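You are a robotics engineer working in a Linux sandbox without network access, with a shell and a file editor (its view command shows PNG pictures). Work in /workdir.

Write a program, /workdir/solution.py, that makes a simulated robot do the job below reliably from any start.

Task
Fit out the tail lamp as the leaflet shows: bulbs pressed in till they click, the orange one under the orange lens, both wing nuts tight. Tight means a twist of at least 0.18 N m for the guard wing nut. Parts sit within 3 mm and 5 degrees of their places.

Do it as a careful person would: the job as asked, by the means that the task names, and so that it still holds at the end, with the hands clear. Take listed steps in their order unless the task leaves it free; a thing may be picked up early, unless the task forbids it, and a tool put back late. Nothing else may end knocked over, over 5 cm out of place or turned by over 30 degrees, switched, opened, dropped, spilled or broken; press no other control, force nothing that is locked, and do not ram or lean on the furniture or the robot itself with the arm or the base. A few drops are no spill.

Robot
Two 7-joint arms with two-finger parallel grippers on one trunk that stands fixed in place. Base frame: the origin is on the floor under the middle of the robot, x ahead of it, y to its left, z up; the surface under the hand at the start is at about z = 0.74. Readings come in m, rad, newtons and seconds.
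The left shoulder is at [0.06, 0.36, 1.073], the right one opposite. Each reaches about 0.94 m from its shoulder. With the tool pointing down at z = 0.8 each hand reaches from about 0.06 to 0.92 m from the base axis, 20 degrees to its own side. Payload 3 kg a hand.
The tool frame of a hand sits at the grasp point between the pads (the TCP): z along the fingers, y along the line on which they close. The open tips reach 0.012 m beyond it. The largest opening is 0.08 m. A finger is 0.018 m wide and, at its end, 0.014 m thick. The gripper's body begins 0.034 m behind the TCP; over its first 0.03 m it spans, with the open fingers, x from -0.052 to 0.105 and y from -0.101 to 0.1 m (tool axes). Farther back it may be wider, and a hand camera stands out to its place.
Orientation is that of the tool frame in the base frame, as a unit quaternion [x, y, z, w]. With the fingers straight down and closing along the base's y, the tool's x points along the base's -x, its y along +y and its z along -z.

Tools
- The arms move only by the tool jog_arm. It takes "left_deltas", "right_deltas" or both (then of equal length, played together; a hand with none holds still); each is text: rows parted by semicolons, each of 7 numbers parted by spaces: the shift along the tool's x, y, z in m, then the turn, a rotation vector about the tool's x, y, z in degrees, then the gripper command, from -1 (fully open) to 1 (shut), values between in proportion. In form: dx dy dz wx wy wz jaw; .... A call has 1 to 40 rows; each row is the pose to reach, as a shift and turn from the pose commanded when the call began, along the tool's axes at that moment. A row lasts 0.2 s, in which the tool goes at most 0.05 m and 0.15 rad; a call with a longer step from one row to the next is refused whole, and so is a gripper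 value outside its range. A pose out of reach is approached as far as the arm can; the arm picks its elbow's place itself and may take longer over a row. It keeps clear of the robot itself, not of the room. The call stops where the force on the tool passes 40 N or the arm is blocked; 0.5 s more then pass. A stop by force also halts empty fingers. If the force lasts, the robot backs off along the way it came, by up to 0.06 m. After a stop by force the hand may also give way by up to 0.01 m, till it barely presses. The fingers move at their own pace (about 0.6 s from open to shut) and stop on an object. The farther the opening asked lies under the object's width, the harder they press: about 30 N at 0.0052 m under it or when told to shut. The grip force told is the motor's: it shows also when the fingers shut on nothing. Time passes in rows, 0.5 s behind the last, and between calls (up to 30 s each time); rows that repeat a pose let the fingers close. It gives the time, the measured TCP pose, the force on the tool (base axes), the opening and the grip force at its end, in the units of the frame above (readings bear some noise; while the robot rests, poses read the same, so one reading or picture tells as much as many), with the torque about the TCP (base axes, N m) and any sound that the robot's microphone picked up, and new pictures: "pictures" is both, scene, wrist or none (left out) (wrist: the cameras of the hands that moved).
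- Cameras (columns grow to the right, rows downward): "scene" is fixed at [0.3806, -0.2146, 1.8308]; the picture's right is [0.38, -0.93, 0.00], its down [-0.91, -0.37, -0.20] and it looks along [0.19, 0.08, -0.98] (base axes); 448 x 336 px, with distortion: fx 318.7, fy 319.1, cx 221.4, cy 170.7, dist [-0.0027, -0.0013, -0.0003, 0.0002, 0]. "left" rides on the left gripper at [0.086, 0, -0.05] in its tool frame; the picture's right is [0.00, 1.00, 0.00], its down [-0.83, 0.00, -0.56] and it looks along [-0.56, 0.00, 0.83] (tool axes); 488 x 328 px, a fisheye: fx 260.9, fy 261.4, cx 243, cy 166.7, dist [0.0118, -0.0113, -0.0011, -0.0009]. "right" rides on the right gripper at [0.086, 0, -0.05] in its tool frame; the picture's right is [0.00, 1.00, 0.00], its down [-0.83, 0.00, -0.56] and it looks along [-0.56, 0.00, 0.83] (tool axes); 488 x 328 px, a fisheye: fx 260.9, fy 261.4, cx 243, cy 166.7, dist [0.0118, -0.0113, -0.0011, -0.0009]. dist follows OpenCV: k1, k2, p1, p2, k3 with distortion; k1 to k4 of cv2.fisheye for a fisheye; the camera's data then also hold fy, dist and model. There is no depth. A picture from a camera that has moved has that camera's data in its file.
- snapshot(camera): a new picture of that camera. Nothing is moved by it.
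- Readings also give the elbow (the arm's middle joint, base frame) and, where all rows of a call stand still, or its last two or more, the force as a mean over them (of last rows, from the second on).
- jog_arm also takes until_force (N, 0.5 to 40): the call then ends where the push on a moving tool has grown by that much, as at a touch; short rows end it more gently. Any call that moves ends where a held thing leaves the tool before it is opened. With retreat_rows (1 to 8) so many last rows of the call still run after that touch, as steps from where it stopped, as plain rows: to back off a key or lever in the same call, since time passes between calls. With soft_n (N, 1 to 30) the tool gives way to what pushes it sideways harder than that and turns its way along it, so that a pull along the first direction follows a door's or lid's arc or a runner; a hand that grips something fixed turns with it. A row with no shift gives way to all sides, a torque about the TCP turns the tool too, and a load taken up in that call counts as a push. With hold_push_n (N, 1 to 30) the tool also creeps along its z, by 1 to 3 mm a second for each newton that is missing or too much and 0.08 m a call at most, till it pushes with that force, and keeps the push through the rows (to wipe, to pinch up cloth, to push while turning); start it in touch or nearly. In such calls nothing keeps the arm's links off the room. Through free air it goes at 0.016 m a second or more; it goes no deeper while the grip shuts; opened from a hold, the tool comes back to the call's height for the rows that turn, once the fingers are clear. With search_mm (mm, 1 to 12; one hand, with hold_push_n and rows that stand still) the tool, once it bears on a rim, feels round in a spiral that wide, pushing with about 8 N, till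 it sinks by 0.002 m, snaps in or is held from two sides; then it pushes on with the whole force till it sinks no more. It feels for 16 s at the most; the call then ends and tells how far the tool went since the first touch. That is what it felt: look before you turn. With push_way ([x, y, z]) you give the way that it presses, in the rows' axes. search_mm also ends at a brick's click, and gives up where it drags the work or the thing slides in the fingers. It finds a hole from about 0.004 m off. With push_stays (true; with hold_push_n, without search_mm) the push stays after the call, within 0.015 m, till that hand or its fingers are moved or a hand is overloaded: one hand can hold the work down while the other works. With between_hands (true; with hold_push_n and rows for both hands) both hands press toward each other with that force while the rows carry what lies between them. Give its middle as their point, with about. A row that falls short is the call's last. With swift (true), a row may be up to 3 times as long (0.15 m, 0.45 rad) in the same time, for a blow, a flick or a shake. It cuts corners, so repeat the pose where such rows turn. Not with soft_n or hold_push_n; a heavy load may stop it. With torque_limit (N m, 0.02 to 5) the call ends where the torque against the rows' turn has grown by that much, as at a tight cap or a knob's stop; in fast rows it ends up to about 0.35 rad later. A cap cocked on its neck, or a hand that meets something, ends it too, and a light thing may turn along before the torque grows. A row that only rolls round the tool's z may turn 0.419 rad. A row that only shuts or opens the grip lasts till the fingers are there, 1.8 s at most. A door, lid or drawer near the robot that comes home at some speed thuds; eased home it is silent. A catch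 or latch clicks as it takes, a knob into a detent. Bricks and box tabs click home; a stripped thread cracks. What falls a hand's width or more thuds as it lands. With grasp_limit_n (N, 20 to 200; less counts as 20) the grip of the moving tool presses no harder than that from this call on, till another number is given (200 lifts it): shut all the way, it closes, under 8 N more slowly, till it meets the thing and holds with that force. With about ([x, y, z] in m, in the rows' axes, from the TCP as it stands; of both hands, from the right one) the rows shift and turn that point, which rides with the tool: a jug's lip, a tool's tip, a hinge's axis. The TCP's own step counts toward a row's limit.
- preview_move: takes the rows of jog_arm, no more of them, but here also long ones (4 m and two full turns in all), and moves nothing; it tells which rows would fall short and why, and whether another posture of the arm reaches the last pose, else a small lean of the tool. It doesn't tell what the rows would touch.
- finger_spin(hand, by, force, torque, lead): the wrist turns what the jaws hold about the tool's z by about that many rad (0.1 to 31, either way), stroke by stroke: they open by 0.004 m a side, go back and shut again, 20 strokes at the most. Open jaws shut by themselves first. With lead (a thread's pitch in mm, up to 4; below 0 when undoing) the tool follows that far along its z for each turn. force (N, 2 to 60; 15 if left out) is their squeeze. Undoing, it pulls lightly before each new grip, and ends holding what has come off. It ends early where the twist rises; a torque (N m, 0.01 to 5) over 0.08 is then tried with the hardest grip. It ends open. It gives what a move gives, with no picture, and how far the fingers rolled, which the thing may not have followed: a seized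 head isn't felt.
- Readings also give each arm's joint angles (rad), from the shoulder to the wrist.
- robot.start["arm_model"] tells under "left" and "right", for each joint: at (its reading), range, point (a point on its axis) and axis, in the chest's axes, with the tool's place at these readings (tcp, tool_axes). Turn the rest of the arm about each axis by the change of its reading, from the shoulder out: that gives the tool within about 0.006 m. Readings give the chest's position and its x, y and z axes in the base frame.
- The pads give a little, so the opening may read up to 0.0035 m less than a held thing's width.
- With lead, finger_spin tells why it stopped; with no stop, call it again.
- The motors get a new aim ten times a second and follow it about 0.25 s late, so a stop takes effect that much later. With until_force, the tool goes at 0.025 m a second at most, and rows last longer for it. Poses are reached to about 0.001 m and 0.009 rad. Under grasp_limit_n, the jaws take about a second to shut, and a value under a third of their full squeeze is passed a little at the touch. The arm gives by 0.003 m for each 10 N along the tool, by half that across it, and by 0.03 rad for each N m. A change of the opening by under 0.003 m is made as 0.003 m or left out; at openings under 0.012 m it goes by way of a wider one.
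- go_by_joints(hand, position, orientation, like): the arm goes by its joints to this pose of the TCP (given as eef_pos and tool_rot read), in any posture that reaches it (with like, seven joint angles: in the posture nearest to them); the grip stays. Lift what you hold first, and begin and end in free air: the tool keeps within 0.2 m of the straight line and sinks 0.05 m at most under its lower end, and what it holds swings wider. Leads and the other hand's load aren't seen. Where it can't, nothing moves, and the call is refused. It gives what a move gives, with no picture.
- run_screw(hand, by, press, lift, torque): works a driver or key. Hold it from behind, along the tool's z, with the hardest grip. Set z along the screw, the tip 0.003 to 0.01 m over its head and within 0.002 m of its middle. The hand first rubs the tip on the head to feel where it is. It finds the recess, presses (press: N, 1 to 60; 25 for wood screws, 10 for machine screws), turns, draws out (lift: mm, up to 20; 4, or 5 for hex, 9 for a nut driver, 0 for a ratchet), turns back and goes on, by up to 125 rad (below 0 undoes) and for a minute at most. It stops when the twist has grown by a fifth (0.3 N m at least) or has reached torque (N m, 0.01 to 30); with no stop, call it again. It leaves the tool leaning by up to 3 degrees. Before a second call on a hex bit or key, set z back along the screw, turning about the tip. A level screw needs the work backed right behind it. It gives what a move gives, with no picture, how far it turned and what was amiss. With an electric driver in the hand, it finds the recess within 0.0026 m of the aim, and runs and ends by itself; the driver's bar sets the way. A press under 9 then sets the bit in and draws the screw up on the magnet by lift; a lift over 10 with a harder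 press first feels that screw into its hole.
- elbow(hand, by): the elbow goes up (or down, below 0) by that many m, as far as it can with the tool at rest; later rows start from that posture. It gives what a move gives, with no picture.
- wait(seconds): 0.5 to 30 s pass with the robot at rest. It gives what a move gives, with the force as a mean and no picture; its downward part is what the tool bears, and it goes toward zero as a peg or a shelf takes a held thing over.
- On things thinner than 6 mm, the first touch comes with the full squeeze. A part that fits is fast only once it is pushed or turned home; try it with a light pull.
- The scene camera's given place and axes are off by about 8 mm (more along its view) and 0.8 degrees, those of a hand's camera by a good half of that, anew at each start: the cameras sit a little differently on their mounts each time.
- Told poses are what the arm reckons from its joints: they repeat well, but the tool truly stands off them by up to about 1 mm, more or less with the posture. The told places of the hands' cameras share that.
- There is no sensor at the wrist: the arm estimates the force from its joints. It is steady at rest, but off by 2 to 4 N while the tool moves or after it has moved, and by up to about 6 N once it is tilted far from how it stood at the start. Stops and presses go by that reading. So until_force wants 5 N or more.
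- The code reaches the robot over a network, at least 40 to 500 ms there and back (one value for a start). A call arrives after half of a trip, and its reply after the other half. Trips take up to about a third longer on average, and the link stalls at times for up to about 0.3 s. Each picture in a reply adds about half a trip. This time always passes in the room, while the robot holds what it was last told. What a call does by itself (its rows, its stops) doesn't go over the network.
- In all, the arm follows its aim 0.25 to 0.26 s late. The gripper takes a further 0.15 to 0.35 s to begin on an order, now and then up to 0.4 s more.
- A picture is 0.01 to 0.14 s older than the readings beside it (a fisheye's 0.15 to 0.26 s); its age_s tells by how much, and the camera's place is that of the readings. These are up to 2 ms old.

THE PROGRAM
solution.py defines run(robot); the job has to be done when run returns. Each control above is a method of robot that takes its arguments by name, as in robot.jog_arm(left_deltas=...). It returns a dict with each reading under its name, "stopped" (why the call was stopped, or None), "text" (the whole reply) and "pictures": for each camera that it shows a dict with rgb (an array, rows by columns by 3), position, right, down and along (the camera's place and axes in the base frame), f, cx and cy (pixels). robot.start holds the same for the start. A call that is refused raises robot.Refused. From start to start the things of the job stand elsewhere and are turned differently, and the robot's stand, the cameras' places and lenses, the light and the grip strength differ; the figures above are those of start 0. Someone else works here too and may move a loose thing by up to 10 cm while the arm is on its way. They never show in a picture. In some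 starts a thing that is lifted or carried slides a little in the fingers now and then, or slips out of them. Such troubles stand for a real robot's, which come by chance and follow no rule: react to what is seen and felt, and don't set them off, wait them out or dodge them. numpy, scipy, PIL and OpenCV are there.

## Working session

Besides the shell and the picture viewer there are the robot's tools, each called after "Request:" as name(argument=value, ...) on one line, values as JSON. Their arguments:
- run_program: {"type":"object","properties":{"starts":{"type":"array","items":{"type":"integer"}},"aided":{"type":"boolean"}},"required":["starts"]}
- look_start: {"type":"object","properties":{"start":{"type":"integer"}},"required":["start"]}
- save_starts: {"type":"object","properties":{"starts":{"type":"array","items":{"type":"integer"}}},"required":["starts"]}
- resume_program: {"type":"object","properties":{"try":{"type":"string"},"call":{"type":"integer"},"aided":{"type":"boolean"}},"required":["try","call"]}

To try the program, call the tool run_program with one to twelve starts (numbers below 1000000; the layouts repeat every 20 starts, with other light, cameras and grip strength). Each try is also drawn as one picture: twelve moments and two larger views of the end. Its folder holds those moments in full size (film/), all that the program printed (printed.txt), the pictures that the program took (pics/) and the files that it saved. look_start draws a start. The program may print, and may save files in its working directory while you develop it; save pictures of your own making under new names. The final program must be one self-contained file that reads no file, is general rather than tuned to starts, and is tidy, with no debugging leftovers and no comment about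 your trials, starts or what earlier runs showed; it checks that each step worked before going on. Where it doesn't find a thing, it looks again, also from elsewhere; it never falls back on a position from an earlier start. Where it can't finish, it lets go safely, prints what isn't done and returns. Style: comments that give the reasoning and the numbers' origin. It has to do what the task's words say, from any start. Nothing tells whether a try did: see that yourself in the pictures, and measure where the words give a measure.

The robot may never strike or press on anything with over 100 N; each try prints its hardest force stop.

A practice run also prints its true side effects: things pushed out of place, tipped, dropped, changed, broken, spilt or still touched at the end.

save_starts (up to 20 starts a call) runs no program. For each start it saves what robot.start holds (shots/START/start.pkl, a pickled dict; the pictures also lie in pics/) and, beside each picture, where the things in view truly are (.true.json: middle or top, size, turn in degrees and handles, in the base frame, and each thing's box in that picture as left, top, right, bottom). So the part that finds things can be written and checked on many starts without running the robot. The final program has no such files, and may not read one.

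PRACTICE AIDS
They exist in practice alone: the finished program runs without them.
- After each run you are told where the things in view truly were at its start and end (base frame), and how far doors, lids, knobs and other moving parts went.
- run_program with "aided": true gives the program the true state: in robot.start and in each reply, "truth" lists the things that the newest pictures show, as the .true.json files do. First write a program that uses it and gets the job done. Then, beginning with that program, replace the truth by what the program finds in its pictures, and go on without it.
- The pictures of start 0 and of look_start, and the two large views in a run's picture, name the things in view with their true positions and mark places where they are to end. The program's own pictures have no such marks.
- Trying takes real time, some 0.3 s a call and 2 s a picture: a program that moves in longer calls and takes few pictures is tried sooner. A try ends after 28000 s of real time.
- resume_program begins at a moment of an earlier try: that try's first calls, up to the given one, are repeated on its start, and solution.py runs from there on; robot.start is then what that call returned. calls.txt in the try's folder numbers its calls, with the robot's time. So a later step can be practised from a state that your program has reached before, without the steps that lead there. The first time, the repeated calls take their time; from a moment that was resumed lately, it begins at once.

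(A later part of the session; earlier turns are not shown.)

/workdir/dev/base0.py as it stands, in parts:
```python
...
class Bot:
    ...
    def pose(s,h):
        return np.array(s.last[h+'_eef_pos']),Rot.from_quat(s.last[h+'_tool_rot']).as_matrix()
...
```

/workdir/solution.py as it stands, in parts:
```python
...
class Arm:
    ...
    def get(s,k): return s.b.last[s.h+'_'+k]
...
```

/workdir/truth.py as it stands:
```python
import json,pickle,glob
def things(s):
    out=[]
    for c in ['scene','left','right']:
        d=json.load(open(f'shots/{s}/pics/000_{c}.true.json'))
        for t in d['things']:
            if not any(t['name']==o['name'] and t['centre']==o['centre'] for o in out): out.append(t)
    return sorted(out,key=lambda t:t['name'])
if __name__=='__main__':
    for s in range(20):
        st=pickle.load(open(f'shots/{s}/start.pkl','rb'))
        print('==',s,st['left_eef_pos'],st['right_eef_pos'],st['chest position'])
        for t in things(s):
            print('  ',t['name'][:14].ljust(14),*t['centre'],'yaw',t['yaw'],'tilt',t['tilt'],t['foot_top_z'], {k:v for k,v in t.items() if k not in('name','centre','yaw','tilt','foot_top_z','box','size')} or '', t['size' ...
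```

View /workdir/v/m.png

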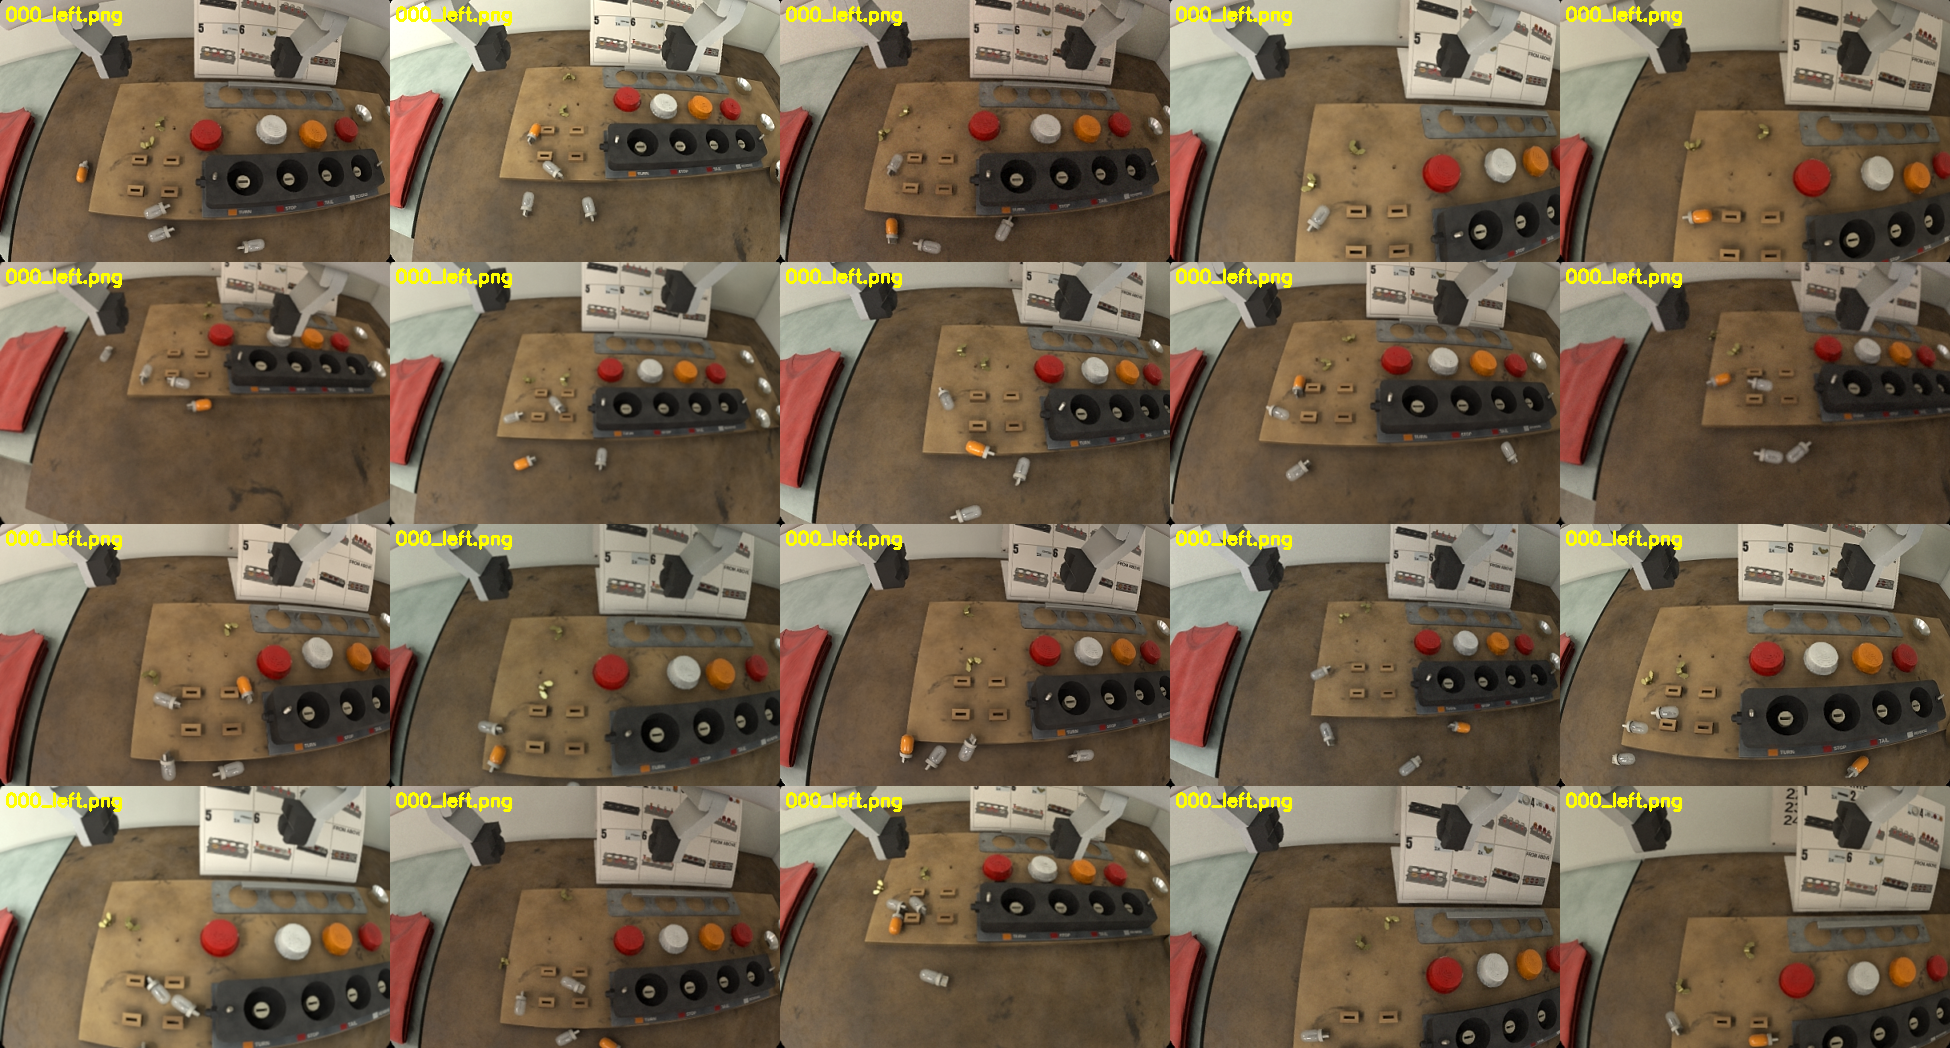

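```bash
cd /workdir; python - <<'EOF'
import pickle,numpy as np
st=pickle.load(open('shots/0/start.pkl','rb'))
print(st.keys()); m=st['arm_model']['left']
print(m)
print({k:(v if k!='rgb' else v.shape) for k,v in st['pictures']['left'].items()})
for s in range(20):
    st=pickle.load(open(f'shots/{s}/start.pkl','rb')); print(s,st['left_eef_pos'],st['right_eef_pos'],st['chest position'],st['left_tool_rot'])
from truth import things
for s in range(20):
    T=things(s); h=[t for t in T if 'housing' in t['name']][0]
    print(s,h['centre'],h['yaw'],[ (t['name'][:3],t['tilt']) for t in T if t['tilt'] not in (0,90)], [t['name'] for t in T if not any(k in t['name'] for k in ('bulb','bowl','lens','nut','lamp'))])
EOF
grep -c "" runs/016_start0/calls.txt; ls -la --time-style=full-iso runs/016_start0 | head -30
```

```text
dict_keys(['stopped', 'text', 'time', 'left_eef_pos', 'left_tool_rot', 'left_contact_force', 'left_wrist_torque', 'left_gripper_width', 'left_finger_force', 'left_joint angles', 'left_elbow', 'right_eef_pos', 'right_tool_rot', 'right_contact_force', 'right_wrist_torque', 'right_gripper_width', 'right_finger_force', 'right_joint angles', 'right_elbow', 'chest position', 'chest axes', 'pictures', 'arm_model'])
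{'at': [0.23021, 0.03124, 0.12444, 2.10696, -0.00454, 1.00322, 0.35692], 'range': [[-2.86234, 2.86234], [-1.72788, 1.72788], [-2.86234, 2.86234], [0.10472, 3.03687], [-2.86234, 2.86234], [-0.57596, 3.12414], [-3.64774, 2.07694]], 'point': [[0.06, 0.36, 0.0], [0.06, 0.36, 0.0], [0.0696, 0.3577, 0.3158], [0.1469, 0.3291, 0.3133], [0.492, 0.2007, 0.1766], [0.492, 0.2007, 0.1766], [0.5745, 0.17, 0.0696]], 'axis': [[0.0, 0.0, -1.0], [0.2282, 0.9736, 0.0], [-0.0304, 0.0071, -0.9995], [0.3473, 0.9378, -0.0039], [-0.7902, 0.2949, 0.5372], [0.3496, 0.9369, 0.0], [-0.0004, 0.0002, 1.0]], 'slides': [False, False, False, False, False, False, False], 'tcp': [0.5746, 0.1699, -0.0304], 'tool_axes': [[-1.0, 0.0001, -0.0004], [0.0001, 1.0, -0.0002], [0.0004, -0.0002, -1.0]]}
{'position': array([0.4879, 0.1702, 1.0919]), 'right': array([-0.0023,  1.    , -0.    ]), 'down': array([0.8268, 0.0019, 0.5625]), 'along': array([ 0.5625,  0.0013, -0.8268]), 'f': 260.9, 'cx': 243.0, 'cy': 166.7, 'fy': 261.4, 'dist': array([ 0.0118, -0.0113, -0.0011, -0.0009]), 'model': 'fisheye', 'age_s': 0.192, 'rgb': (328, 488, 3)}
0 [0.5746, 0.1701, 1.0427] [0.4988, -0.2412, 1.0401] [-0.0, -0.0001, 1.0731] [0.0, 1.0, 0.0, 0.0]
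1 [0.4962, 0.1493, 1.0652] [0.4963, -0.3086, 1.0376] [-0.0003, 0.0001, 1.0729] [-0.001, 1.0, 0.0, 0.0]
2 [0.5157, 0.2101, 1.0557] [0.5213, -0.165, 1.0352] [-0.0001, -0.0, 1.0731] [0.0, 1.0, 0.0, 0.0]
3 [0.6205, 0.2679, 1.0133] [0.492, -0.1836, 1.078] [0.0001, -0.0001, 1.0729] [-0.001, 1.0, 0.0, 0.0]
4 [0.6288, 0.188, 1.029] [0.5934, -0.3277, 1.0354] [-0.0, -0.0001, 1.0731] [0.0, 1.0, 0.0, -0.001]
5 [0.4645, 0.2285, 1.0343] [0.6178, -0.253, 1.0953] [-0.0, 0.0001, 1.073] [0.0, 1.0, 0.0, 0.0]
6 [0.4848, 0.2317, 1.1059] [0.6518, -0.222, 1.0073] [0.0, 0.0001, 1.0731] [0.0, 1.0, -0.001, 0.0]
7 [0.5292, 0.3339, 1.0319] [0.6356, -0.2018, 1.0531] [-0.0, -0.0001, 1.0729] [-0.001, 1.0, 0.0, 0.0]
8 [0.5176, 0.2386, 1.0231] [0.6178, -0.2361, 1.0962] [-0.0, 0.0001, 1.0729] [-0.001, 1.0, 0.0, 0.0]
9 [0.4869, 0.2212, 1.0163] [0.5979, -0.2654, 1.0656] [-0.0001, 0.0, 1.0729] [-0.001, 1.0, 0.001, -0.001]
10 [0.6083, 0.2732, 1.0155] [0.5244, -0.2352, 1.0062] [0.0001, 0.0, 1.0729] [-0.001, 1.0, 0.0, 0.0]
11 [0.6298, 0.2017, 1.0253] [0.5673, -0.2766, 1.0537] [0.0, 0.0002, 1.0729] [0.0, 1.0, 0.0, 0.0]
12 [0.6232, 0.2022, 1.0378] [0.4912, -0.3047, 1.0226] [-0.0, -0.0001, 1.0729] [0.0, 1.0, 0.0, 0.0]
13 [0.5648, 0.3177, 1.0874] [0.5806, -0.1922, 1.0391] [0.0002, -0.0001, 1.073] [-0.001, 1.0, 0.0, -0.001]
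14 [0.5479, 0.1409, 1.029] [0.6103, -0.2775, 1.093] [0.0, 0.0, 1.073] [-0.001, 1.0, 0.0, 0.0]
15 [0.5987, 0.1859, 1.0227] [0.5422, -0.2985, 1.0349] [0.0001, 0.0001, 1.0728] [0.0, 1.0, 0.0, 0.0]
16 [0.5588, 0.2139, 1.0812] [0.4917, -0.2103, 1.0182] [0.0001, 0.0, 1.0731] [0.0, 1.0, 0.0, 0.0]
17 [0.5307, 0.1657, 1.0063] [0.6122, -0.252, 1.0104] [-0.0001, 0.0, 1.0731] [-0.001, 1.0, 0.0, 0.0]
18 [0.6498, 0.2561, 1.0461] [0.5043, -0.2841, 1.0106] [-0.0, -0.0, 1.0729] [0.0, 1.0, 0.0, 0.0]
19 [0.648, 0.126, 1.0743] [0.5067, -0.4471, 1.0166] [-0.0, 0.0, 1.0731] [-0.001, 1.0, 0.0, 0.0]
0 [0.599, -0.024, 0.782] -90.0 [('ref', 24)] []
1 [0.599, -0.074, 0.782] -90.0 [('ref', 15), ('ref', 25)] []
2 [0.549, 0.026, 0.782] -90.0 [('ref', 17), ('ref', 23)] []
3 [0.549, -0.024, 0.782] -90.0 [] []
4 [0.549, -0.074, 0.782] -90.0 [] []
5 [0.649, -0.024, 0.782] -90.0 [] []
6 [0.599, 0.026, 0.782] -90.0 [] []
7 [0.599, 0.026, 0.782] -90.0 [('ora', 89)] []
8 [0.599, 0.026, 0.782] -90.0 [] []
9 [0.599, -0.074, 0.782] -90.0 [('gua', 70)] []
10 [0.599, -0.024, 0.782] -90.0 [('cle', 123)] []
11 [0.599, -0.024, 0.782] -90.0 [('cle', 91)] []
12 [0.649, -0.074, 0.782] -90.0 [('cle', 122), ('ora', 67), ('ref', 15), ('ref', 26)] []
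13 [0.649, 0.026, 0.782] -90.0 [] []
14 [0.549, -0.024, 0.782] -90.0 [('ref', 17), ('ref', 13)] []
15 [0.549, -0.024, 0.782] -90.0 [('cle', 122)] []
16 [0.549, -0.024, 0.782] -90.0 [('gua', 82), ('ref', 17)] []
17 [0.649, -0.024, 0.782] -90.0 [('ref', 26)] []
18 [0.549, -0.025, 0.782] -90.0 [] []
19 [0.549, -0.124, 0.782] -90.0 [('cle', 91)] []
565
total 7468
drwxr-xr-x  4 agent agent    4096 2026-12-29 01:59:52.545515955 +0000 .
drwxr-xr-x 17 agent agent    4096 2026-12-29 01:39:31.941471343 +0000 ..
-rw-r--r--  1 agent agent  486443 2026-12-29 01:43:01.575316692 +0000 0.pkl
-rw-r--r--  1 agent agent  486444 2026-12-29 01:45:29.702184753 +0000 1.pkl
-rw-r--r--  1 agent agent  486620 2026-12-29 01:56:14.375182168 +0000 10.pkl
-rw-r--r--  1 agent agent  486624 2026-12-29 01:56:36.909983695 +0000 11.pkl
-rw-r--r--  1 agent agent  486611 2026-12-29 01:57:09.795864665 +0000 12.pkl
-rw-r--r--  1 agent agent  486432 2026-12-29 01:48:01.222538382 +0000 2.pkl
-rw-r--r--  1 agent agent  486436 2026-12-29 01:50:40.365495774 +0000 3.pkl
-rw-r--r--  1 agent agent  486437 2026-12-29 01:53:26.062525910 +0000 4.pkl
-rw-r--r--  1 agent agent  486615 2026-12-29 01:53:48.017857611 +0000 5.pkl
-rw-r--r--  1 agent agent  486617 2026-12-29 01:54:17.624354207 +0000 6.pkl
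-rw-r--r--  1 agent agent  486617 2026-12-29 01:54:48.028409835 +0000 7.pkl
-rw-r--r--  1 agent agent  486604 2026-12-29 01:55:18.189186887 +0000 8.pkl
-rw-r--r--  1 agent agent  486605 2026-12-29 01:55:46.439600433 +0000 9.pkl
-rw-r--r--  1 agent agent   11259 1970-01-01 00:00:00.000000000 +0000 calls.txt
drwxr-xr-x  2 agent agent    4096 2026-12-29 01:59:52.521515955 +0000 film
-rw-r--r--  1 agent agent 1262068 1970-01-01 00:00:00.000000000 +0000 film.png
drwxr-xr-x  2 agent agent    4096 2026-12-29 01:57:09.786915035 +0000 pics
-rw-r--r--  1 agent agent    5558 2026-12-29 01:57:09.795864665 +0000 printed.txt
-rw-r--r--  1 agent agent    5173 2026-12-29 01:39:31.953811367 +0000 solution.py
```

```bash
cd /workdir; python - <<'EOF'
import pickle,glob,os
for run in ('003_start0','004_start0','008_start0','013_start0'):
    fs=sorted(glob.glob(f'runs/{run}/*.pkl'),key=os.path.getmtime); t0=os.path.getmtime(f'runs/{run}/solution.py')
    print(run,[(round(os.path.getmtime(f)-t0),pickle.load(open(f,'rb'))['last']['time']) for f in fs], round(os.path.getmtime(f'runs/{run}/film')-t0))
EOF
nproc; ps aux --sort=-%cpu | head -5
```

```text
003_start0 [(4, 3.9), (5, 5.3), (7, 6.8), (8, 7.8), (9, 9.5), (11, 10.9), (14, 15.0), (16, 16.9), (18, 19.1), (20, 21.4), (24, 26.9), (26, 30.4), (28, 32.6), (31, 37.6), (33, 39.7), (35, 41.8), (35, 41.8)] 40
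004_start0 [(8, 8.6), (11, 13.7), (16, 19.7), (18, 22.1), (23, 28.6), (25, 31.1), (29, 35.1), (31, 37.4), (38, 47.1), (42, 52.5), (47, 59.2), (49, 61.6), (54, 68.1), (56, 70.5), (60, 74.6), (62, 76.8), (71, 89.4), (72, 89.4), (72, 89.4), (76, 93.6), (76, 93.6), (77, 93.6), (79, 96.2), (80, 96.2), (80, 96.2)] 86
008_start0 [(141, 177.3), (154, 181.7), (170, 195.5), (183, 200.2), (201, 216.6), (218, 221.6), (241, 241.5), (252, 246.0), (274, 265.7), (281, 270.1), (305, 289.9), (317, 294.2), (340, 316.2), (354, 320.6), (358, 326.2), (362, 330.1), (367, 335.2)] 384
013_start0 [(780, 492.5), (804, 509.1), (813, 522.5), (814, 523.9), (815, 525.0), (837, 547.7), (854, 565.8), (856, 567.3), (857, 568.3), (863, 577.6)] 876
2
USER       PID %CPU %MEM    VSZ   RSS TTY      STAT START   TIME COMMAND
root         1  0.2  0.3  64808 12956 ?        S<Ll Dec28   0:25 /process_api --firecracker-init --addr 0.0.0.0:2024 --max-ws-buffer-size 32768 --block-local-connections --log-vsock-port 5002 --control-vsock-port 5001 --listen-vsock-port 2024 --tcp-readiness-only --auth-required
root      2511  0.1  0.0      0     0 ?        I    02:04   0:00 [kdamond.0]
root      2078  0.0  0.0      0     0 ?        I    01:22   0:00 [kworker/0:1-virtio_vsock]
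```

```bash
mkdir -p /workdir/src; cd /workdir; cat > src/a_base.py <<'EOF'
"""Fit out the tail lamp in the leaflet's order: bulbs, reflector bowls, lenses, guard, wing nuts."""
from dataclasses import dataclass, field

import cv2
import numpy as np
from scipy.optimize import least_squares, minimize
from scipy.spatial.transform import Rotation

# ------------------------------------------------------------------------------------------------
# Geometry. Lengths are in metres and angles in degrees.
# ------------------------------------------------------------------------------------------------

MM = 0.001
X, Y, Z = np.eye(3)
DOWN = np.diag([-1.0, 1.0, -1.0])  # fingers straight down, camera on the robot's side


def unit(v):
    return np.asarray(v, float) / max(np.linalg.norm(v), 1e-12)


def turn(axis, degrees):
    return Rotation.from_rotvec(np.radians(degrees) * unit(axis)).as_matrix()


def way(degrees):
    """The level direction with this bearing."""
    return turn(Z, degrees)[:, 0]


def bearing(v):
    return np.degrees(np.arctan2(v[1], v[0]))


def angle_between(a, b):
    return np.degrees(np.arccos(np.clip(unit(a) @ unit(b), -1, 1)))


def wrap(degrees, period=360):
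    return (degrees + period / 2) % period - period / 2


def frame(x, z):
    """The axes whose z is as given and whose x lies nearest to the one given."""
    z = unit(z)
    x = unit(x - z * (x @ z))
    return np.column_stack([x, np.cross(z, x), z])


def tool(yaw, lean=0.0, toward=0.0):
    """DOWN turned by yaw, then leant so that the fingers point that far toward a bearing."""
    return turn(way(toward - 90), lean) @ turn(Z, yaw) @ DOWN


def level_distance(a, b):
    return np.hypot(a[0] - b[0], a[1] - b[1])


def at_height(point, z):
    return np.array([point[0], point[1], z])


class Trouble(Exception):
    """One attempt at a step went wrong; the step looks again and may be tried anew."""


EOF
cat > src/b_view.py <<'EOF'
# ------------------------------------------------------------------------------------------------
# Pictures
# ------------------------------------------------------------------------------------------------

CAMERA_AT = np.array([0.086, 0.0, -0.05])  # place and line of sight of a hand camera, tool axes
CAMERA_ALONG = np.array([-0.5625, 0.0, 0.8268])


class View:
    """A fisheye picture, with the camera's place corrected by `mount` (shift, then turn)."""

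    def __init__(self, picture, mount, tcp, axes, width):
        self.rgb = picture["rgb"].astype(np.float32)
        self.focal = np.array([picture["f"], picture["fy"]])
        self.centre = np.array([picture["cx"], picture["cy"]])
        self.bend = np.append(picture["dist"][::-1], 1.0)
        self.told_place = np.array(picture["position"], float)
        told = np.column_stack([picture["right"], picture["down"], picture["along"]])
        self.told_axes = Rotation.from_matrix(told).as_matrix()
        self.tcp, self.tool_axes, self.width = tcp, axes, width
        self.set_mount(mount)

    def set_mount(self, mount):
        self.place = self.told_place + self.told_axes @ mount[:3]
        self.axes = self.told_axes @ Rotation.from_rotvec(mount[3:]).as_matrix()

    def pixels(self, points):
        q = (np.asarray(points) - self.place) @ self.axes
        off_axis = np.hypot(q[..., 0], q[..., 1]) + 1e-12
        theta = np.arctan2(off_axis, q[..., 2])
        bent = theta * np.polyval(self.bend, np.minimum(theta * theta, 1.7))
        return q[..., :2] * (bent / off_axis)[..., None] * self.focal + self.centre

    def rays(self, pixels):
        m = (np.asarray(pixels, float) - self.centre) / self.focal
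        bent = np.hypot(m[..., 0], m[..., 1]) + 1e-12
        theta = bent
        for _ in range(5):
            theta = bent / np.polyval(self.bend, theta * theta)
        across = m * (np.sin(theta) / bent)[..., None]
        return np.concatenate([across, np.cos(theta)[..., None]], -1) @ self.axes.T

    def on_level(self, pixels, z):
        rays = self.rays(pixels)
        return self.place + rays * ((z - self.place[2]) / rays[..., 2])[..., None]

    def sample(self, image, points):
        """The image's values at a 2-D array of points in space; 0 outside the picture."""
        uv = self.pixels(points).astype(np.float32)
        return cv2.remap(image, uv[..., 0], uv[..., 1], cv2.INTER_LINEAR)


def grid(centre, half_x, half_y, step):
    """A level lattice of points: rows run along x and columns along y."""
    gx, gy = np.meshgrid(np.arange(-half_x, half_x + 1e-9, step),
                         np.arange(-half_y, half_y + 1e-9, step), indexing="ij")
    return np.stack([gx, gy, 0 * gx], -1) + centre


EOF
cat > src/c_hand.py <<'EOF'
# ------------------------------------------------------------------------------------------------
# Arms
# ------------------------------------------------------------------------------------------------


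class Hand:
    """One arm with its gripper and camera. Moves are given as poses in the base frame."""

    def __init__(self, robot, readings, name):
        self.robot, self.readings, self.name = robot, readings, name
        self.side = 1 if name == "left" else -1
        self.shoulder = np.array([0.06, 0.36 * self.side, 1.073])
        self.opening = self.width  # the opening last asked for
        self.mount = np.zeros(6)

    def read(self, key):
        return self.readings[f"{self.name}_{key}"]

    @property
    def tcp(self):
        return np.array(self.read("eef_pos"))

    @property
    def axes(self):
        return Rotation.from_quat(self.read("tool_rot")).as_matrix()

    @property
    def width(self):
        return self.read("gripper_width")

    def outward(self, point):
        return bearing(point - self.shoulder)

    def easy_yaw(self, point):
        """The yaw at which the last joint stands in the middle of its range (45 degrees off 0)."""
        return self.outward(point) - 45 * self.side

    def lean_and_yaw(self, point, axes):
        """Splits an orientation; the yaw is unwrapped so that no turn runs through the joint's stop."""
        hinge = np.cross(-Z, axes[:, 2])
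        lean = unit(hinge) * np.arctan2(np.linalg.norm(hinge), -axes[2, 2])
        yaw = bearing(Rotation.from_rotvec(-lean).as_matrix() @ axes @ DOWN[:, 0])
        easy = self.easy_yaw(point)
        return lean, easy + wrap(yaw - easy)

    def steps(self, poses, stride=0.045, swing=8.0):
        """Cuts the way through the poses into rows of at most this stride and swing."""
        rows, (p0, r0) = [], (self.tcp, self.axes)
        for p1, r1 in poses:
            (lean0, yaw0), (lean1, yaw1) = self.lean_and_yaw(p0, r0), self.lean_and_yaw(p1, r1)
            angle = np.degrees(np.linalg.norm(lean1 - lean0)) + abs(yaw1 - yaw0)
            count = int(max(1, np.ceil(np.linalg.norm(p1 - p0) / stride), np.ceil(angle / swing)))
            for f in np.arange(1, count + 1) / count:
                lean = Rotation.from_rotvec(lean0 + f * (lean1 - lean0)).as_matrix()
                rows.append((p0 + f * (p1 - p0), lean @ tool(yaw0 + f * (yaw1 - yaw0))))
            p0, r0 = p1, r1
        return rows

    def deltas(self, rows):
        p0, r0 = self.tcp, self.axes
        jaw = np.clip(1 - self.opening / 0.04, -1, 1)
        numbers = [[*(r0.T @ (p - p0)), *Rotation.from_matrix(r0.T @ r).as_rotvec(degrees=True), jaw]
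                   for p, r in rows]
        return {f"{self.name}_deltas": ";".join(" ".join(f"{v:.5f}" for v in row) for row in numbers)}

    def play(self, rows, **options):
        """Plays the rows, 40 to a call, and tells why they were stopped ('' if they weren't)."""
        for first in range(0, len(rows), 40):
            reply = self.robot.jog_arm(**self.deltas(rows[first:first + 40]), **options)
            self.readings.clear()
            self.readings.update(reply)
            if reply["stopped"]:
                return reply["stopped"]
        return ""

    def reaches(self, poses):
        rows = self.steps(poses, stride=0.15, swing=30.0)[:40]
        return "fall short" not in self.robot.preview_move(**self.deltas(rows))["text"]

    def look(self):
        picture = self.robot.snapshot(camera=self.name)["pictures"][self.name]
        return View(picture, self.mount, self.tcp, self.axes, self.width)


def sighting(point, distance, axes):
    """The pose with these axes that has the point in the middle of the hand's picture."""
    return point - axes @ (CAMERA_AT + CAMERA_ALONG * distance), axes


EOF
cat > src/d_lamp.py <<'EOF'
# ------------------------------------------------------------------------------------------------
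# Finding the lamp, and with it the true seat of each hand camera
# ------------------------------------------------------------------------------------------------

TABLE_Z, BOARD_Z = 0.740, 0.752
SOCKET_Z = 0.7736  # top of the four pale socket discs, 22 mm across
SOCKET_YS = (0.126, 0.042, -0.042, -0.126)  # along the lamp, from its left end


def find_socket_row(view):
    """The lamp's middle and yaw: four pale discs in a row, each in a black well. None if not seen."""
    points = grid(np.array([0.6, 0.0, SOCKET_Z]), 0.24, 0.42, 2 * MM)
    seen = view.sample(np.ones(view.rgb.shape[:2], np.float32), points) > 0.99
    light = np.log(view.sample(view.rgb.mean(2), points) + 8)
    radius = np.hypot(*np.mgrid[-12:13, -12:13]) * 2 * MM
    disc, well = radius <= 10 * MM, (radius >= 15 * MM) & (radius <= 24 * MM)
    brightest_well = cv2.dilate(light, well.astype(np.uint8))
    contrast = cv2.filter2D(light, -1, disc / disc.sum()) - brightest_well
    contrast = cv2.dilate(np.clip(contrast, 0, 0.5) * seen, np.ones((3, 3), np.uint8))
    best = (0.0, None, None)
    for yaw in range(-30, 31):
        total = sum(np.roll(contrast, np.round(-y * way(yaw + 90)[:2] / (2 * MM)).astype(int), (0, 1))
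                    for y in SOCKET_YS)
        total = cv2.GaussianBlur(total, (0, 0), 1.0)
        if total.max() > best[0]:
            best = (total.max(), points[np.unravel_index(total.argmax(), total.shape)], yaw)
    return best[1:] if best[0] > 1.0 else None


def socket_pixel(view, guess):
    """Where the socket disc near the guess shows in the picture; None unless it is seen whole."""
    step = 0.25 * MM
    for half in (0.028, 0.018):
        points = grid(guess, half, half, step)
        grey = view.sample(view.rgb.mean(2), points)
        pale = grey > (np.percentile(grey, 92) + np.percentile(grey, 30)) / 2
        outlines = cv2.findContours(pale.astype(np.uint8), cv2.RETR_EXTERNAL, cv2.CHAIN_APPROX_NONE)[0]
        discs = []
        for outline in outlines:
            radius = cv2.minEnclosingCircle(outline)[1]
            if 9 * MM < radius * step < 14 * MM and cv2.contourArea(outline) > 0.88 * np.pi * radius ** 2:
                discs.append(cv2.moments(outline))
        if len(discs) != 1:
            return None
        guess = points[0, 0] + np.array([discs[0]["m01"], discs[0]["m10"], 0]) / discs[0]["m00"] * step
    return view.pixels(guess)


def calibrate(views, middle, yaw):
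    """Fits a camera's mount and the lamp's place to the socket discs, as seen from several sides.

    The mount's told place is off by millimetres, while the fits of this job leave about one.
    """
    seen = [(view, y, socket_pixel(view, middle + y * way(yaw + 90))) for view in views for y in SOCKET_YS]
    seen = [s for s in seen if s[2] is not None]

    def misses(q):
        for view in views:
            view.set_mount(q[:6])
        errors = [view.pixels(q[6:9] + y * way(q[9] + 90)) - uv for view, y, uv in seen]
        return np.concatenate(errors + [q[:3] / 0.025, q[3:6] / 0.05])  # a weak pull to the told mount

    fit = least_squares(misses, np.r_[np.zeros(6), middle, yaw], x_scale=[MM] * 9 + [0.1],
                        loss="soft_l1", f_scale=0.4)
    if len(seen) < 2 * len(views) or np.median(np.abs(misses(fit.x))) > 0.5:
        raise Trouble("the sockets were not seen well enough to place the camera")
    return fit.x[:6], fit.x[6:9], fit.x[9]


EOF
cat > dev/collect.py <<'EOF'
import pickle, time
def run(robot):
    readings=dict(robot.start); L=Hand(robot,readings,'left'); R=Hand(robot,readings,'right')
    log=[]; t0=time.time(); truth={}
    def look(h,tag):
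        r=robot.snapshot(camera=h.name); pic=r['pictures'][h.name]
        for t in r.get('truth') or []: truth[(t['name'],tuple(np.round(t['centre'],2)))]=t
        log.append(dict(tag=tag,hand=h.name,pic=pic,tcp=h.tcp,axes=h.axes,width=h.width,truth=r.get('truth'),time=readings['time']))
        return View(pic,h.mount,h.tcp,h.axes,h.width)
    def go(h,pose):
        s=h.play(h.steps([pose])+[pose]); e=np.linalg.norm(h.tcp-pose[0])
        if s or e>0.002: print('  move',h.name,s,round(e,4))
    def aim(h,p,d,yaw,pitch): return sighting(p,d,turn(Z,yaw)@turn(Y,pitch)@DOWN)
    park=lambda h:(np.array([0.42,0.42*h.side,1.0]),DOWN)
    go(R,park(R))
    go(L,aim(L,np.array([0.6,0.0,0.77]),0.32,0,15)); v=look(L,'first'); H,yaw=find_socket_row(v); print('row',H,yaw)
    info={}
    for h in (L,R):
        views=[]; s=h.side; c=H+Y*0.03*s
        for d,a,t in ((0.19,-100,10),(0.15,-50,0),(0.22,0,25),(0.15,0,0),(0.16,50,10),(0.2,100,0))[::1]:
            go(h,aim(h,c,d,h.outward(c)*0.5+a*s,t)); views.append(look(h,'cal'))
        try:
            h.mount,Hh,yh=calibrate(views,H,yaw); print(h.name,np.round(h.mount*1000,1),np.round(Hh,4),round(yh,2)); info[h.name]=(h.mount,Hh,yh)
        except Trouble as e: print(e)
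        for dx,dy,t in ((0.0,0.27,20),(0.14,0.29,5),(-0.08,0.06,20),(0.15,0.05,0)) if h is L else ((0.15,-0.03,0),(0.12,-0.32,5),(-0.03,-0.32,20)):
            go(h,aim(h,at_height(H,0.75)+[dx,dy,0],0.28,0,t)); look(h,'survey')
        for t in list(truth.values()):
            if any(k in t['name'] for k in (('bulb','nut') if h is L else ('bowl',))):
                c=np.array(t['centre']); az=h.outward(c); far=level_distance(c,h.shoulder)>0.76
                pair=(-45,45) if not hasattr(h,'flip') or not h.flip else (45,-45); h.flip=not getattr(h,'flip',False)
                for a in pair:
                    go(h,sighting(c,0.17 if far else 0.15,tool(az+a,12 if far else 0,az))); look(h,('close',t['name'],t['centre']))
        go(h,(h.tcp+Z*0.05,h.axes)); go(h,park(h))
    pickle.dump(dict(log=log,info=info,H=H),open('data.pkl','wb'))
    print('real',round(time.time()-t0),'robot',readings['time'],time.strftime('%H:%M:%S'))
EOF
cat src/a_base.py src/b_view.py src/c_hand.py src/d_lamp.py dev/collect.py > solution.py
python - <<'EOF'
import pickle,numpy as np
exec(open('solution.py').read())
from truth import things
for s in range(20):
    st=pickle.load(open(f'shots/{s}/start.pkl','rb')); h=[t for t in things(s) if 'housing' in t['name']][0]
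    out=[]
    for c in ('left','right'):
        v=View(st['pictures'][c],np.zeros(6),None,None,0.08); r=find_socket_row(v)
        out.append(None if r is None else (np.round((r[0]-h['centre'])[:2]*1000),r[1]))
    print(s,out)
EOF
```

```text
0 [(array([ 1., -6.]), 0), (array([ 7., -4.]), 0)]
1 [(array([ 1., -8.]), 0), (array([ 3., -2.]), 0)]
2 [(array([  1., -10.]), 0), (array([-1., -8.]), 0)]
3 [(array([1., 0.]), 1), (array([ 3., -4.]), 0)]
4 [(array([ 1., -6.]), -1), (array([  9., -12.]), 0)]
5 [(array([ 3., -6.]), 0), (array([  3., -12.]), 0)]
6 [(array([11., -8.]), 0), (array([ 11., -14.]), 0)]
7 [(array([  3., -12.]), 0), (array([  5., -16.]), 0)]
8 [(array([ 5., -2.]), 0), (array([ 1., -8.]), 0)]
9 [(array([  5., -12.]), 1), (array([  3., -12.]), 1)]
10 [(array([ 5., 78.]), 1), (array([-5., -6.]), 1)]
11 [(array([ 5., -4.]), 1), (array([ 3., -6.]), -1)]
12 [(array([ -1., -10.]), 0), (array([ 5., -6.]), 0)]
13 [(array([ 1., -2.]), 0), (array([ 5., -6.]), 0)]
14 [(array([ 1., -8.]), 0), (array([ 7., -8.]), -1)]
15 [(array([  1., -16.]), 0), (array([  3., -10.]), 0)]
16 [(array([3., 2.]), 0), (array([  3., -10.]), 0)]
17 [(array([ 3., -2.]), 0), (array([1., 0.]), 0)]
18 [(array([ 5., -5.]), 0), (array([  1., -11.]), 0)]
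19 [(array([ -1., -10.]), 1), (array([  -1., -100.]), 0)]
```

Request:
run_program(starts=[1,5,12,15], aided=true)

```text
start 1: the program ran to its end; ended at 114 s after 85 calls; force stops 0; side effects: none; picture: runs/017_start1/film.png
truly, at the start (base frame, m): lamp guard middle [0.82, -0.08, 0.771], turned -90.0 degrees; reflector bowl middle [0.525, -0.333, 0.758], turned -89.0 degrees; orange lens middle [0.715, -0.13, 0.767], turned -90.0 degrees; reflector bowl middle [0.642, -0.485, 0.762], turned 27.0 degrees; red lens middle [0.734, 0.056, 0.767], turned 180.0 degrees; reflector bowl middle [0.667, -0.349, 0.763], turned -4.0 degrees; red lens middle [0.715, -0.23, 0.767], turned -90.0 degrees; reflector bowl middle [0.81, -0.333, 0.763], turned 92.0 degrees; white lens middle [0.715, -0.03, 0.767], turned -90.0 degrees; orange bulb middle [0.64, 0.259, 0.762], turned -99.0 degrees; clear bulb middle [0.497, 0.256, 0.75], turned -5.0 degrees; clear bulb middle [0.491, 0.144, 0.75], turned 15.0 degrees; clear bulb middle [0.561, 0.211, 0.762], turned 102.0 degrees; guard wing nut middle [0.701, 0.201, 0.759], turned 14.0 degrees; guard wing nut middle [0.812, 0.195, 0.759], turned -90.0 degrees; tail lamp housing middle [0.599, -0.074, 0.782], turned -90.0 degrees
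truly, at the end (base frame, m): lamp guard middle [0.82, -0.08, 0.771], turned -90.0 degrees; reflector bowl middle [0.525, -0.333, 0.758], turned -89.0 degrees; orange lens middle [0.715, -0.13, 0.767], turned -90.0 degrees; reflector bowl middle [0.642, -0.485, 0.762], turned 27.0 degrees; red lens middle [0.734, 0.056, 0.767], turned 180.0 degrees; reflector bowl middle [0.667, -0.349, 0.763], turned -4.0 degrees; red lens middle [0.715, -0.23, 0.767], turned -90.0 degrees; reflector bowl middle [0.81, -0.333, 0.763], turned 92.0 degrees; white lens middle [0.715, -0.03, 0.767], turned -90.0 degrees; orange bulb middle [0.64, 0.259, 0.762], turned -99.0 degrees; clear bulb middle [0.497, 0.256, 0.75], turned -5.0 degrees; clear bulb middle [0.491, 0.144, 0.75], turned 15.0 degrees; clear bulb middle [0.561, 0.211, 0.762], turned 102.0 degrees; guard wing nut middle [0.701, 0.201, 0.759], turned 14.0 degrees; guard wing nut middle [0.812, 0.195, 0.759], turned -90.0 degrees; folded red t-shirt middle [0.623, 0.693, 0.769], turned -89.0 degrees
row [ 0.6    -0.082   0.7736] 0
left [ -0.8   1.7   2.4  -1.1   8.  -11.9] [ 0.6039 -0.0787  0.7716] 0.68
right [-1.8  1.3 -3.1  0.2 -7.7  0.9] [ 0.6035 -0.0803  0.7741] -0.04
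real 107 robot 113.7 02:10:19

start 5: the program ran to its end; ended at 129 s after 85 calls; force stops 0; side effects: none; picture: runs/017_start5/film.png
truly, at the start (base frame, m): lamp guard middle [0.87, -0.03, 0.771], turned -90.0 degrees; reflector bowl middle [0.665, -0.279, 0.763], turned -7.0 degrees; orange lens middle [0.765, -0.08, 0.767], turned -90.0 degrees; reflector bowl middle [0.604, -0.364, 0.763], turned 26.0 degrees; red lens middle [0.758, 0.171, 0.767], turned -65.0 degrees; reflector bowl middle [0.817, -0.298, 0.763], turned 102.0 degrees; red lens middle [0.765, -0.18, 0.767], turned -90.0 degrees; reflector bowl middle [0.734, -0.411, 0.763], turned -139.0 degrees; white lens middle [0.765, 0.02, 0.767], turned -90.0 degrees; orange bulb middle [0.573, 0.225, 0.75], turned -79.0 degrees; clear bulb middle [0.639, 0.335, 0.762], turned -82.0 degrees; clear bulb middle [0.617, 0.266, 0.762], turned -151.0 degrees; clear bulb middle [0.714, 0.45, 0.75], turned 77.0 degrees; guard wing nut middle [0.841, 0.202, 0.759], turned -58.0 degrees; guard wing nut middle [0.895, 0.194, 0.759], turned -84.0 degrees; tail lamp housing middle [0.649, -0.024, 0.782], turned -90.0 degrees
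truly, at the end (base frame, m): lamp guard middle [0.87, -0.03, 0.771], turned -90.0 degrees; reflector bowl middle [0.665, -0.279, 0.763], turned -7.0 degrees; orange lens middle [0.765, -0.08, 0.767], turned -90.0 degrees; reflector bowl middle [0.604, -0.364, 0.763], turned 26.0 degrees; red lens middle [0.758, 0.171, 0.767], turned -65.0 degrees; reflector bowl middle [0.817, -0.298, 0.763], turned 102.0 degrees; red lens middle [0.765, -0.18, 0.767], turned -90.0 degrees; reflector bowl middle [0.734, -0.411, 0.763], turned -139.0 degrees; white lens middle [0.765, 0.02, 0.767], turned -90.0 degrees; orange bulb middle [0.573, 0.225, 0.75], turned -79.0 degrees; clear bulb middle [0.639, 0.335, 0.762], turned -82.0 degrees; clear bulb middle [0.617, 0.266, 0.762], turned -151.0 degrees; clear bulb middle [0.714, 0.45, 0.75], turned 77.0 degrees; guard wing nut middle [0.841, 0.202, 0.759], turned -58.0 degrees; guard wing nut middle [0.895, 0.194, 0.759], turned -84.0 degrees
row [ 0.652  -0.032   0.7736] 0
  move left  0.0027
  move left  0.002
left [  1.2   2.8  -7.8   8.3   7.9 -13.8] [ 0.6541 -0.0301  0.7737] 0.67
right [ 6.  -0.5  4.7 -2.4  4.2  0.9] [ 0.6535 -0.0302  0.7746] -0.08
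real 116 robot 128.6 02:10:25

start 12: the program ran to its end; ended at 121 s after 85 calls; force stops 0; side effects: none; picture: runs/017_start12/film.png
truly, at the start (base frame, m): lamp guard middle [0.87, -0.08, 0.771], turned -90.0 degrees; reflector bowl middle [0.596, -0.338, 0.763], turned -64.0 degrees; orange lens middle [0.765, -0.13, 0.767], turned -90.0 degrees; reflector bowl middle [0.574, -0.478, 0.758], turned 138.0 degrees; red lens middle [0.765, 0.07, 0.767], turned -90.0 degrees; reflector bowl middle [0.801, -0.485, 0.762], turned 32.0 degrees; red lens middle [0.765, -0.23, 0.767], turned -90.0 degrees; reflector bowl middle [0.846, -0.34, 0.763], turned 60.0 degrees; white lens middle [0.765, -0.03, 0.767], turned -90.0 degrees; orange bulb middle [0.579, 0.315, 0.756], turned 153.0 degrees; clear bulb middle [0.561, 0.028, 0.75], turned -95.0 degrees; clear bulb middle [0.568, 0.269, 0.75], turned -31.0 degrees; clear bulb middle [0.586, 0.217, 0.757], turned -155.0 degrees; guard wing nut middle [0.738, 0.213, 0.759], turned -56.0 degrees; guard wing nut middle [0.872, 0.226, 0.759], turned 23.0 degrees; tail lamp housing middle [0.649, -0.074, 0.782], turned -90.0 degrees
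truly, at the end (base frame, m): lamp guard middle [0.87, -0.08, 0.771], turned -90.0 degrees; reflector bowl middle [0.596, -0.338, 0.763], turned -64.0 degrees; orange lens middle [0.765, -0.13, 0.767], turned -90.0 degrees; reflector bowl middle [0.574, -0.478, 0.758], turned 138.0 degrees; red lens middle [0.765, 0.07, 0.767], turned -90.0 degrees; reflector bowl middle [0.801, -0.485, 0.762], turned 32.0 degrees; red lens middle [0.765, -0.23, 0.767], turned -90.0 degrees; reflector bowl middle [0.846, -0.34, 0.763], turned 60.0 degrees; white lens middle [0.765, -0.03, 0.767], turned -90.0 degrees; orange bulb middle [0.579, 0.315, 0.756], turned 153.0 degrees; clear bulb middle [0.561, 0.028, 0.75], turned -95.0 degrees; clear bulb middle [0.568, 0.269, 0.75], turned -31.0 degrees; clear bulb middle [0.586, 0.217, 0.757], turned -155.0 degrees; guard wing nut middle [0.738, 0.213, 0.759], turned -56.0 degrees; guard wing nut middle [0.872, 0.226, 0.759], turned 23.0 degrees; folded red t-shirt middle [0.673, 0.693, 0.769], turned -89.0 degrees
row [ 0.652  -0.086   0.7736] -1
  move left  0.0175
left [  4.9   0.9   0.8  -3.   -0.3 -13.5] [ 0.6534 -0.08    0.7748] 0.23
right [-2.4  2.9 -1.6 10.5  1.8  0.2] [ 0.6533 -0.08    0.7741] -0.05
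real 112 robot 120.8 02:10:23

start 15: the program ran to its end; ended at 131 s after 85 calls; force stops 0; side effects: none; picture: runs/017_start15/film.png
truly, at the start (base frame, m): lamp guard middle [0.77, -0.03, 0.771], turned -90.0 degrees; reflector bowl middle [0.453, -0.33, 0.751], turned -56.0 degrees; orange lens middle [0.665, -0.08, 0.767], turned -90.0 degrees; reflector bowl middle [0.555, -0.406, 0.763], turned 16.0 degrees; red lens middle [0.675, 0.149, 0.767], turned 5.0 degrees; reflector bowl middle [0.777, -0.283, 0.763], turned 129.0 degrees; red lens middle [0.665, -0.18, 0.767], turned -90.0 degrees; reflector bowl middle [0.656, -0.37, 0.763], turned 0.0 degrees; white lens middle [0.665, 0.02, 0.767], turned -90.0 degrees; orange bulb middle [0.462, 0.22, 0.75], turned 66.0 degrees; clear bulb middle [0.485, 0.263, 0.757], turned -162.0 degrees; clear bulb middle [0.563, 0.203, 0.762], turned -34.0 degrees; clear bulb middle [0.587, 0.244, 0.762], turned -47.0 degrees; guard wing nut middle [0.709, 0.355, 0.759], turned 138.0 degrees; guard wing nut middle [0.702, 0.303, 0.759], turned 55.0 degrees; tail lamp housing middle [0.549, -0.024, 0.782], turned -90.0 degrees
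truly, at the end (base frame, m): lamp guard middle [0.77, -0.03, 0.771], turned -90.0 degrees; reflector bowl middle [0.453, -0.33, 0.751], turned -56.0 degrees; orange lens middle [0.665, -0.08, 0.767], turned -90.0 degrees; reflector bowl middle [0.555, -0.406, 0.763], turned 16.0 degrees; red lens middle [0.675, 0.149, 0.767], turned 5.0 degrees; reflector bowl middle [0.777, -0.283, 0.763], turned 129.0 degrees; red lens middle [0.665, -0.18, 0.767], turned -90.0 degrees; reflector bowl middle [0.656, -0.37, 0.763], turned 0.0 degrees; white lens middle [0.665, 0.02, 0.767], turned -90.0 degrees; orange bulb middle [0.462, 0.22, 0.75], turned 66.0 degrees; clear bulb middle [0.485, 0.263, 0.757], turned -162.0 degrees; clear bulb middle [0.563, 0.203, 0.762], turned -34.0 degrees; clear bulb middle [0.587, 0.244, 0.762], turned -47.0 degrees; guard wing nut middle [0.709, 0.355, 0.759], turned 138.0 degrees; guard wing nut middle [0.702, 0.303, 0.759], turned 55.0 degrees
row [ 0.554  -0.034   0.7736] 0
left [ 1.4 -1.3  9.1  3.3  4.1  0.5] [ 0.5533 -0.0304  0.7723] -0.05
right [-0.9  1.6 -6.1 -4.4  0.5 -3.9] [ 0.5527 -0.0299  0.7739] 0.2
real 118 robot 130.7 02:10:30
```

```bash
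cd /workdir; ls runs | tail -5; tail -n 12 runs/01[7-9]*/printed.txt runs/020*/printed.txt
```

```text
016_start0
017_start1
017_start12
017_start15
017_start5
==> runs/017_start1/printed.txt <==
row [ 0.6    -0.082   0.7736] 0
left [ -0.8   1.7   2.4  -1.1   8.  -11.9] [ 0.6039 -0.0787  0.7716] 0.68
right [-1.8  1.3 -3.1  0.2 -7.7  0.9] [ 0.6035 -0.0803  0.7741] -0.04
real 107 robot 113.7 02:10:19

==> runs/017_start12/printed.txt <==
row [ 0.652  -0.086   0.7736] -1
  move left  0.0175
left [  4.9   0.9   0.8  -3.   -0.3 -13.5] [ 0.6534 -0.08    0.7748] 0.23
right [-2.4  2.9 -1.6 10.5  1.8  0.2] [ 0.6533 -0.08    0.7741] -0.05
real 112 robot 120.8 02:10:23

==> runs/017_start15/printed.txt <==
row [ 0.554  -0.034   0.7736] 0
left [ 1.4 -1.3  9.1  3.3  4.1  0.5] [ 0.5533 -0.0304  0.7723] -0.05
right [-0.9  1.6 -6.1 -4.4  0.5 -3.9] [ 0.5527 -0.0299  0.7739] 0.2
real 118 robot 130.7 02:10:30

==> runs/017_start5/printed.txt <==
row [ 0.652  -0.032   0.7736] 0
  move left  0.0027
  move left  0.002
left [  1.2   2.8  -7.8   8.3   7.9 -13.8] [ 0.6541 -0.0301  0.7737] 0.67
right [ 6.  -0.5  4.7 -2.4  4.2  0.9] [ 0.6535 -0.0302  0.7746] -0.08
real 116 robot 128.6 02:10:25tail: cannot open 'runs/020*/printed.txt' for reading: No such file or directory
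```

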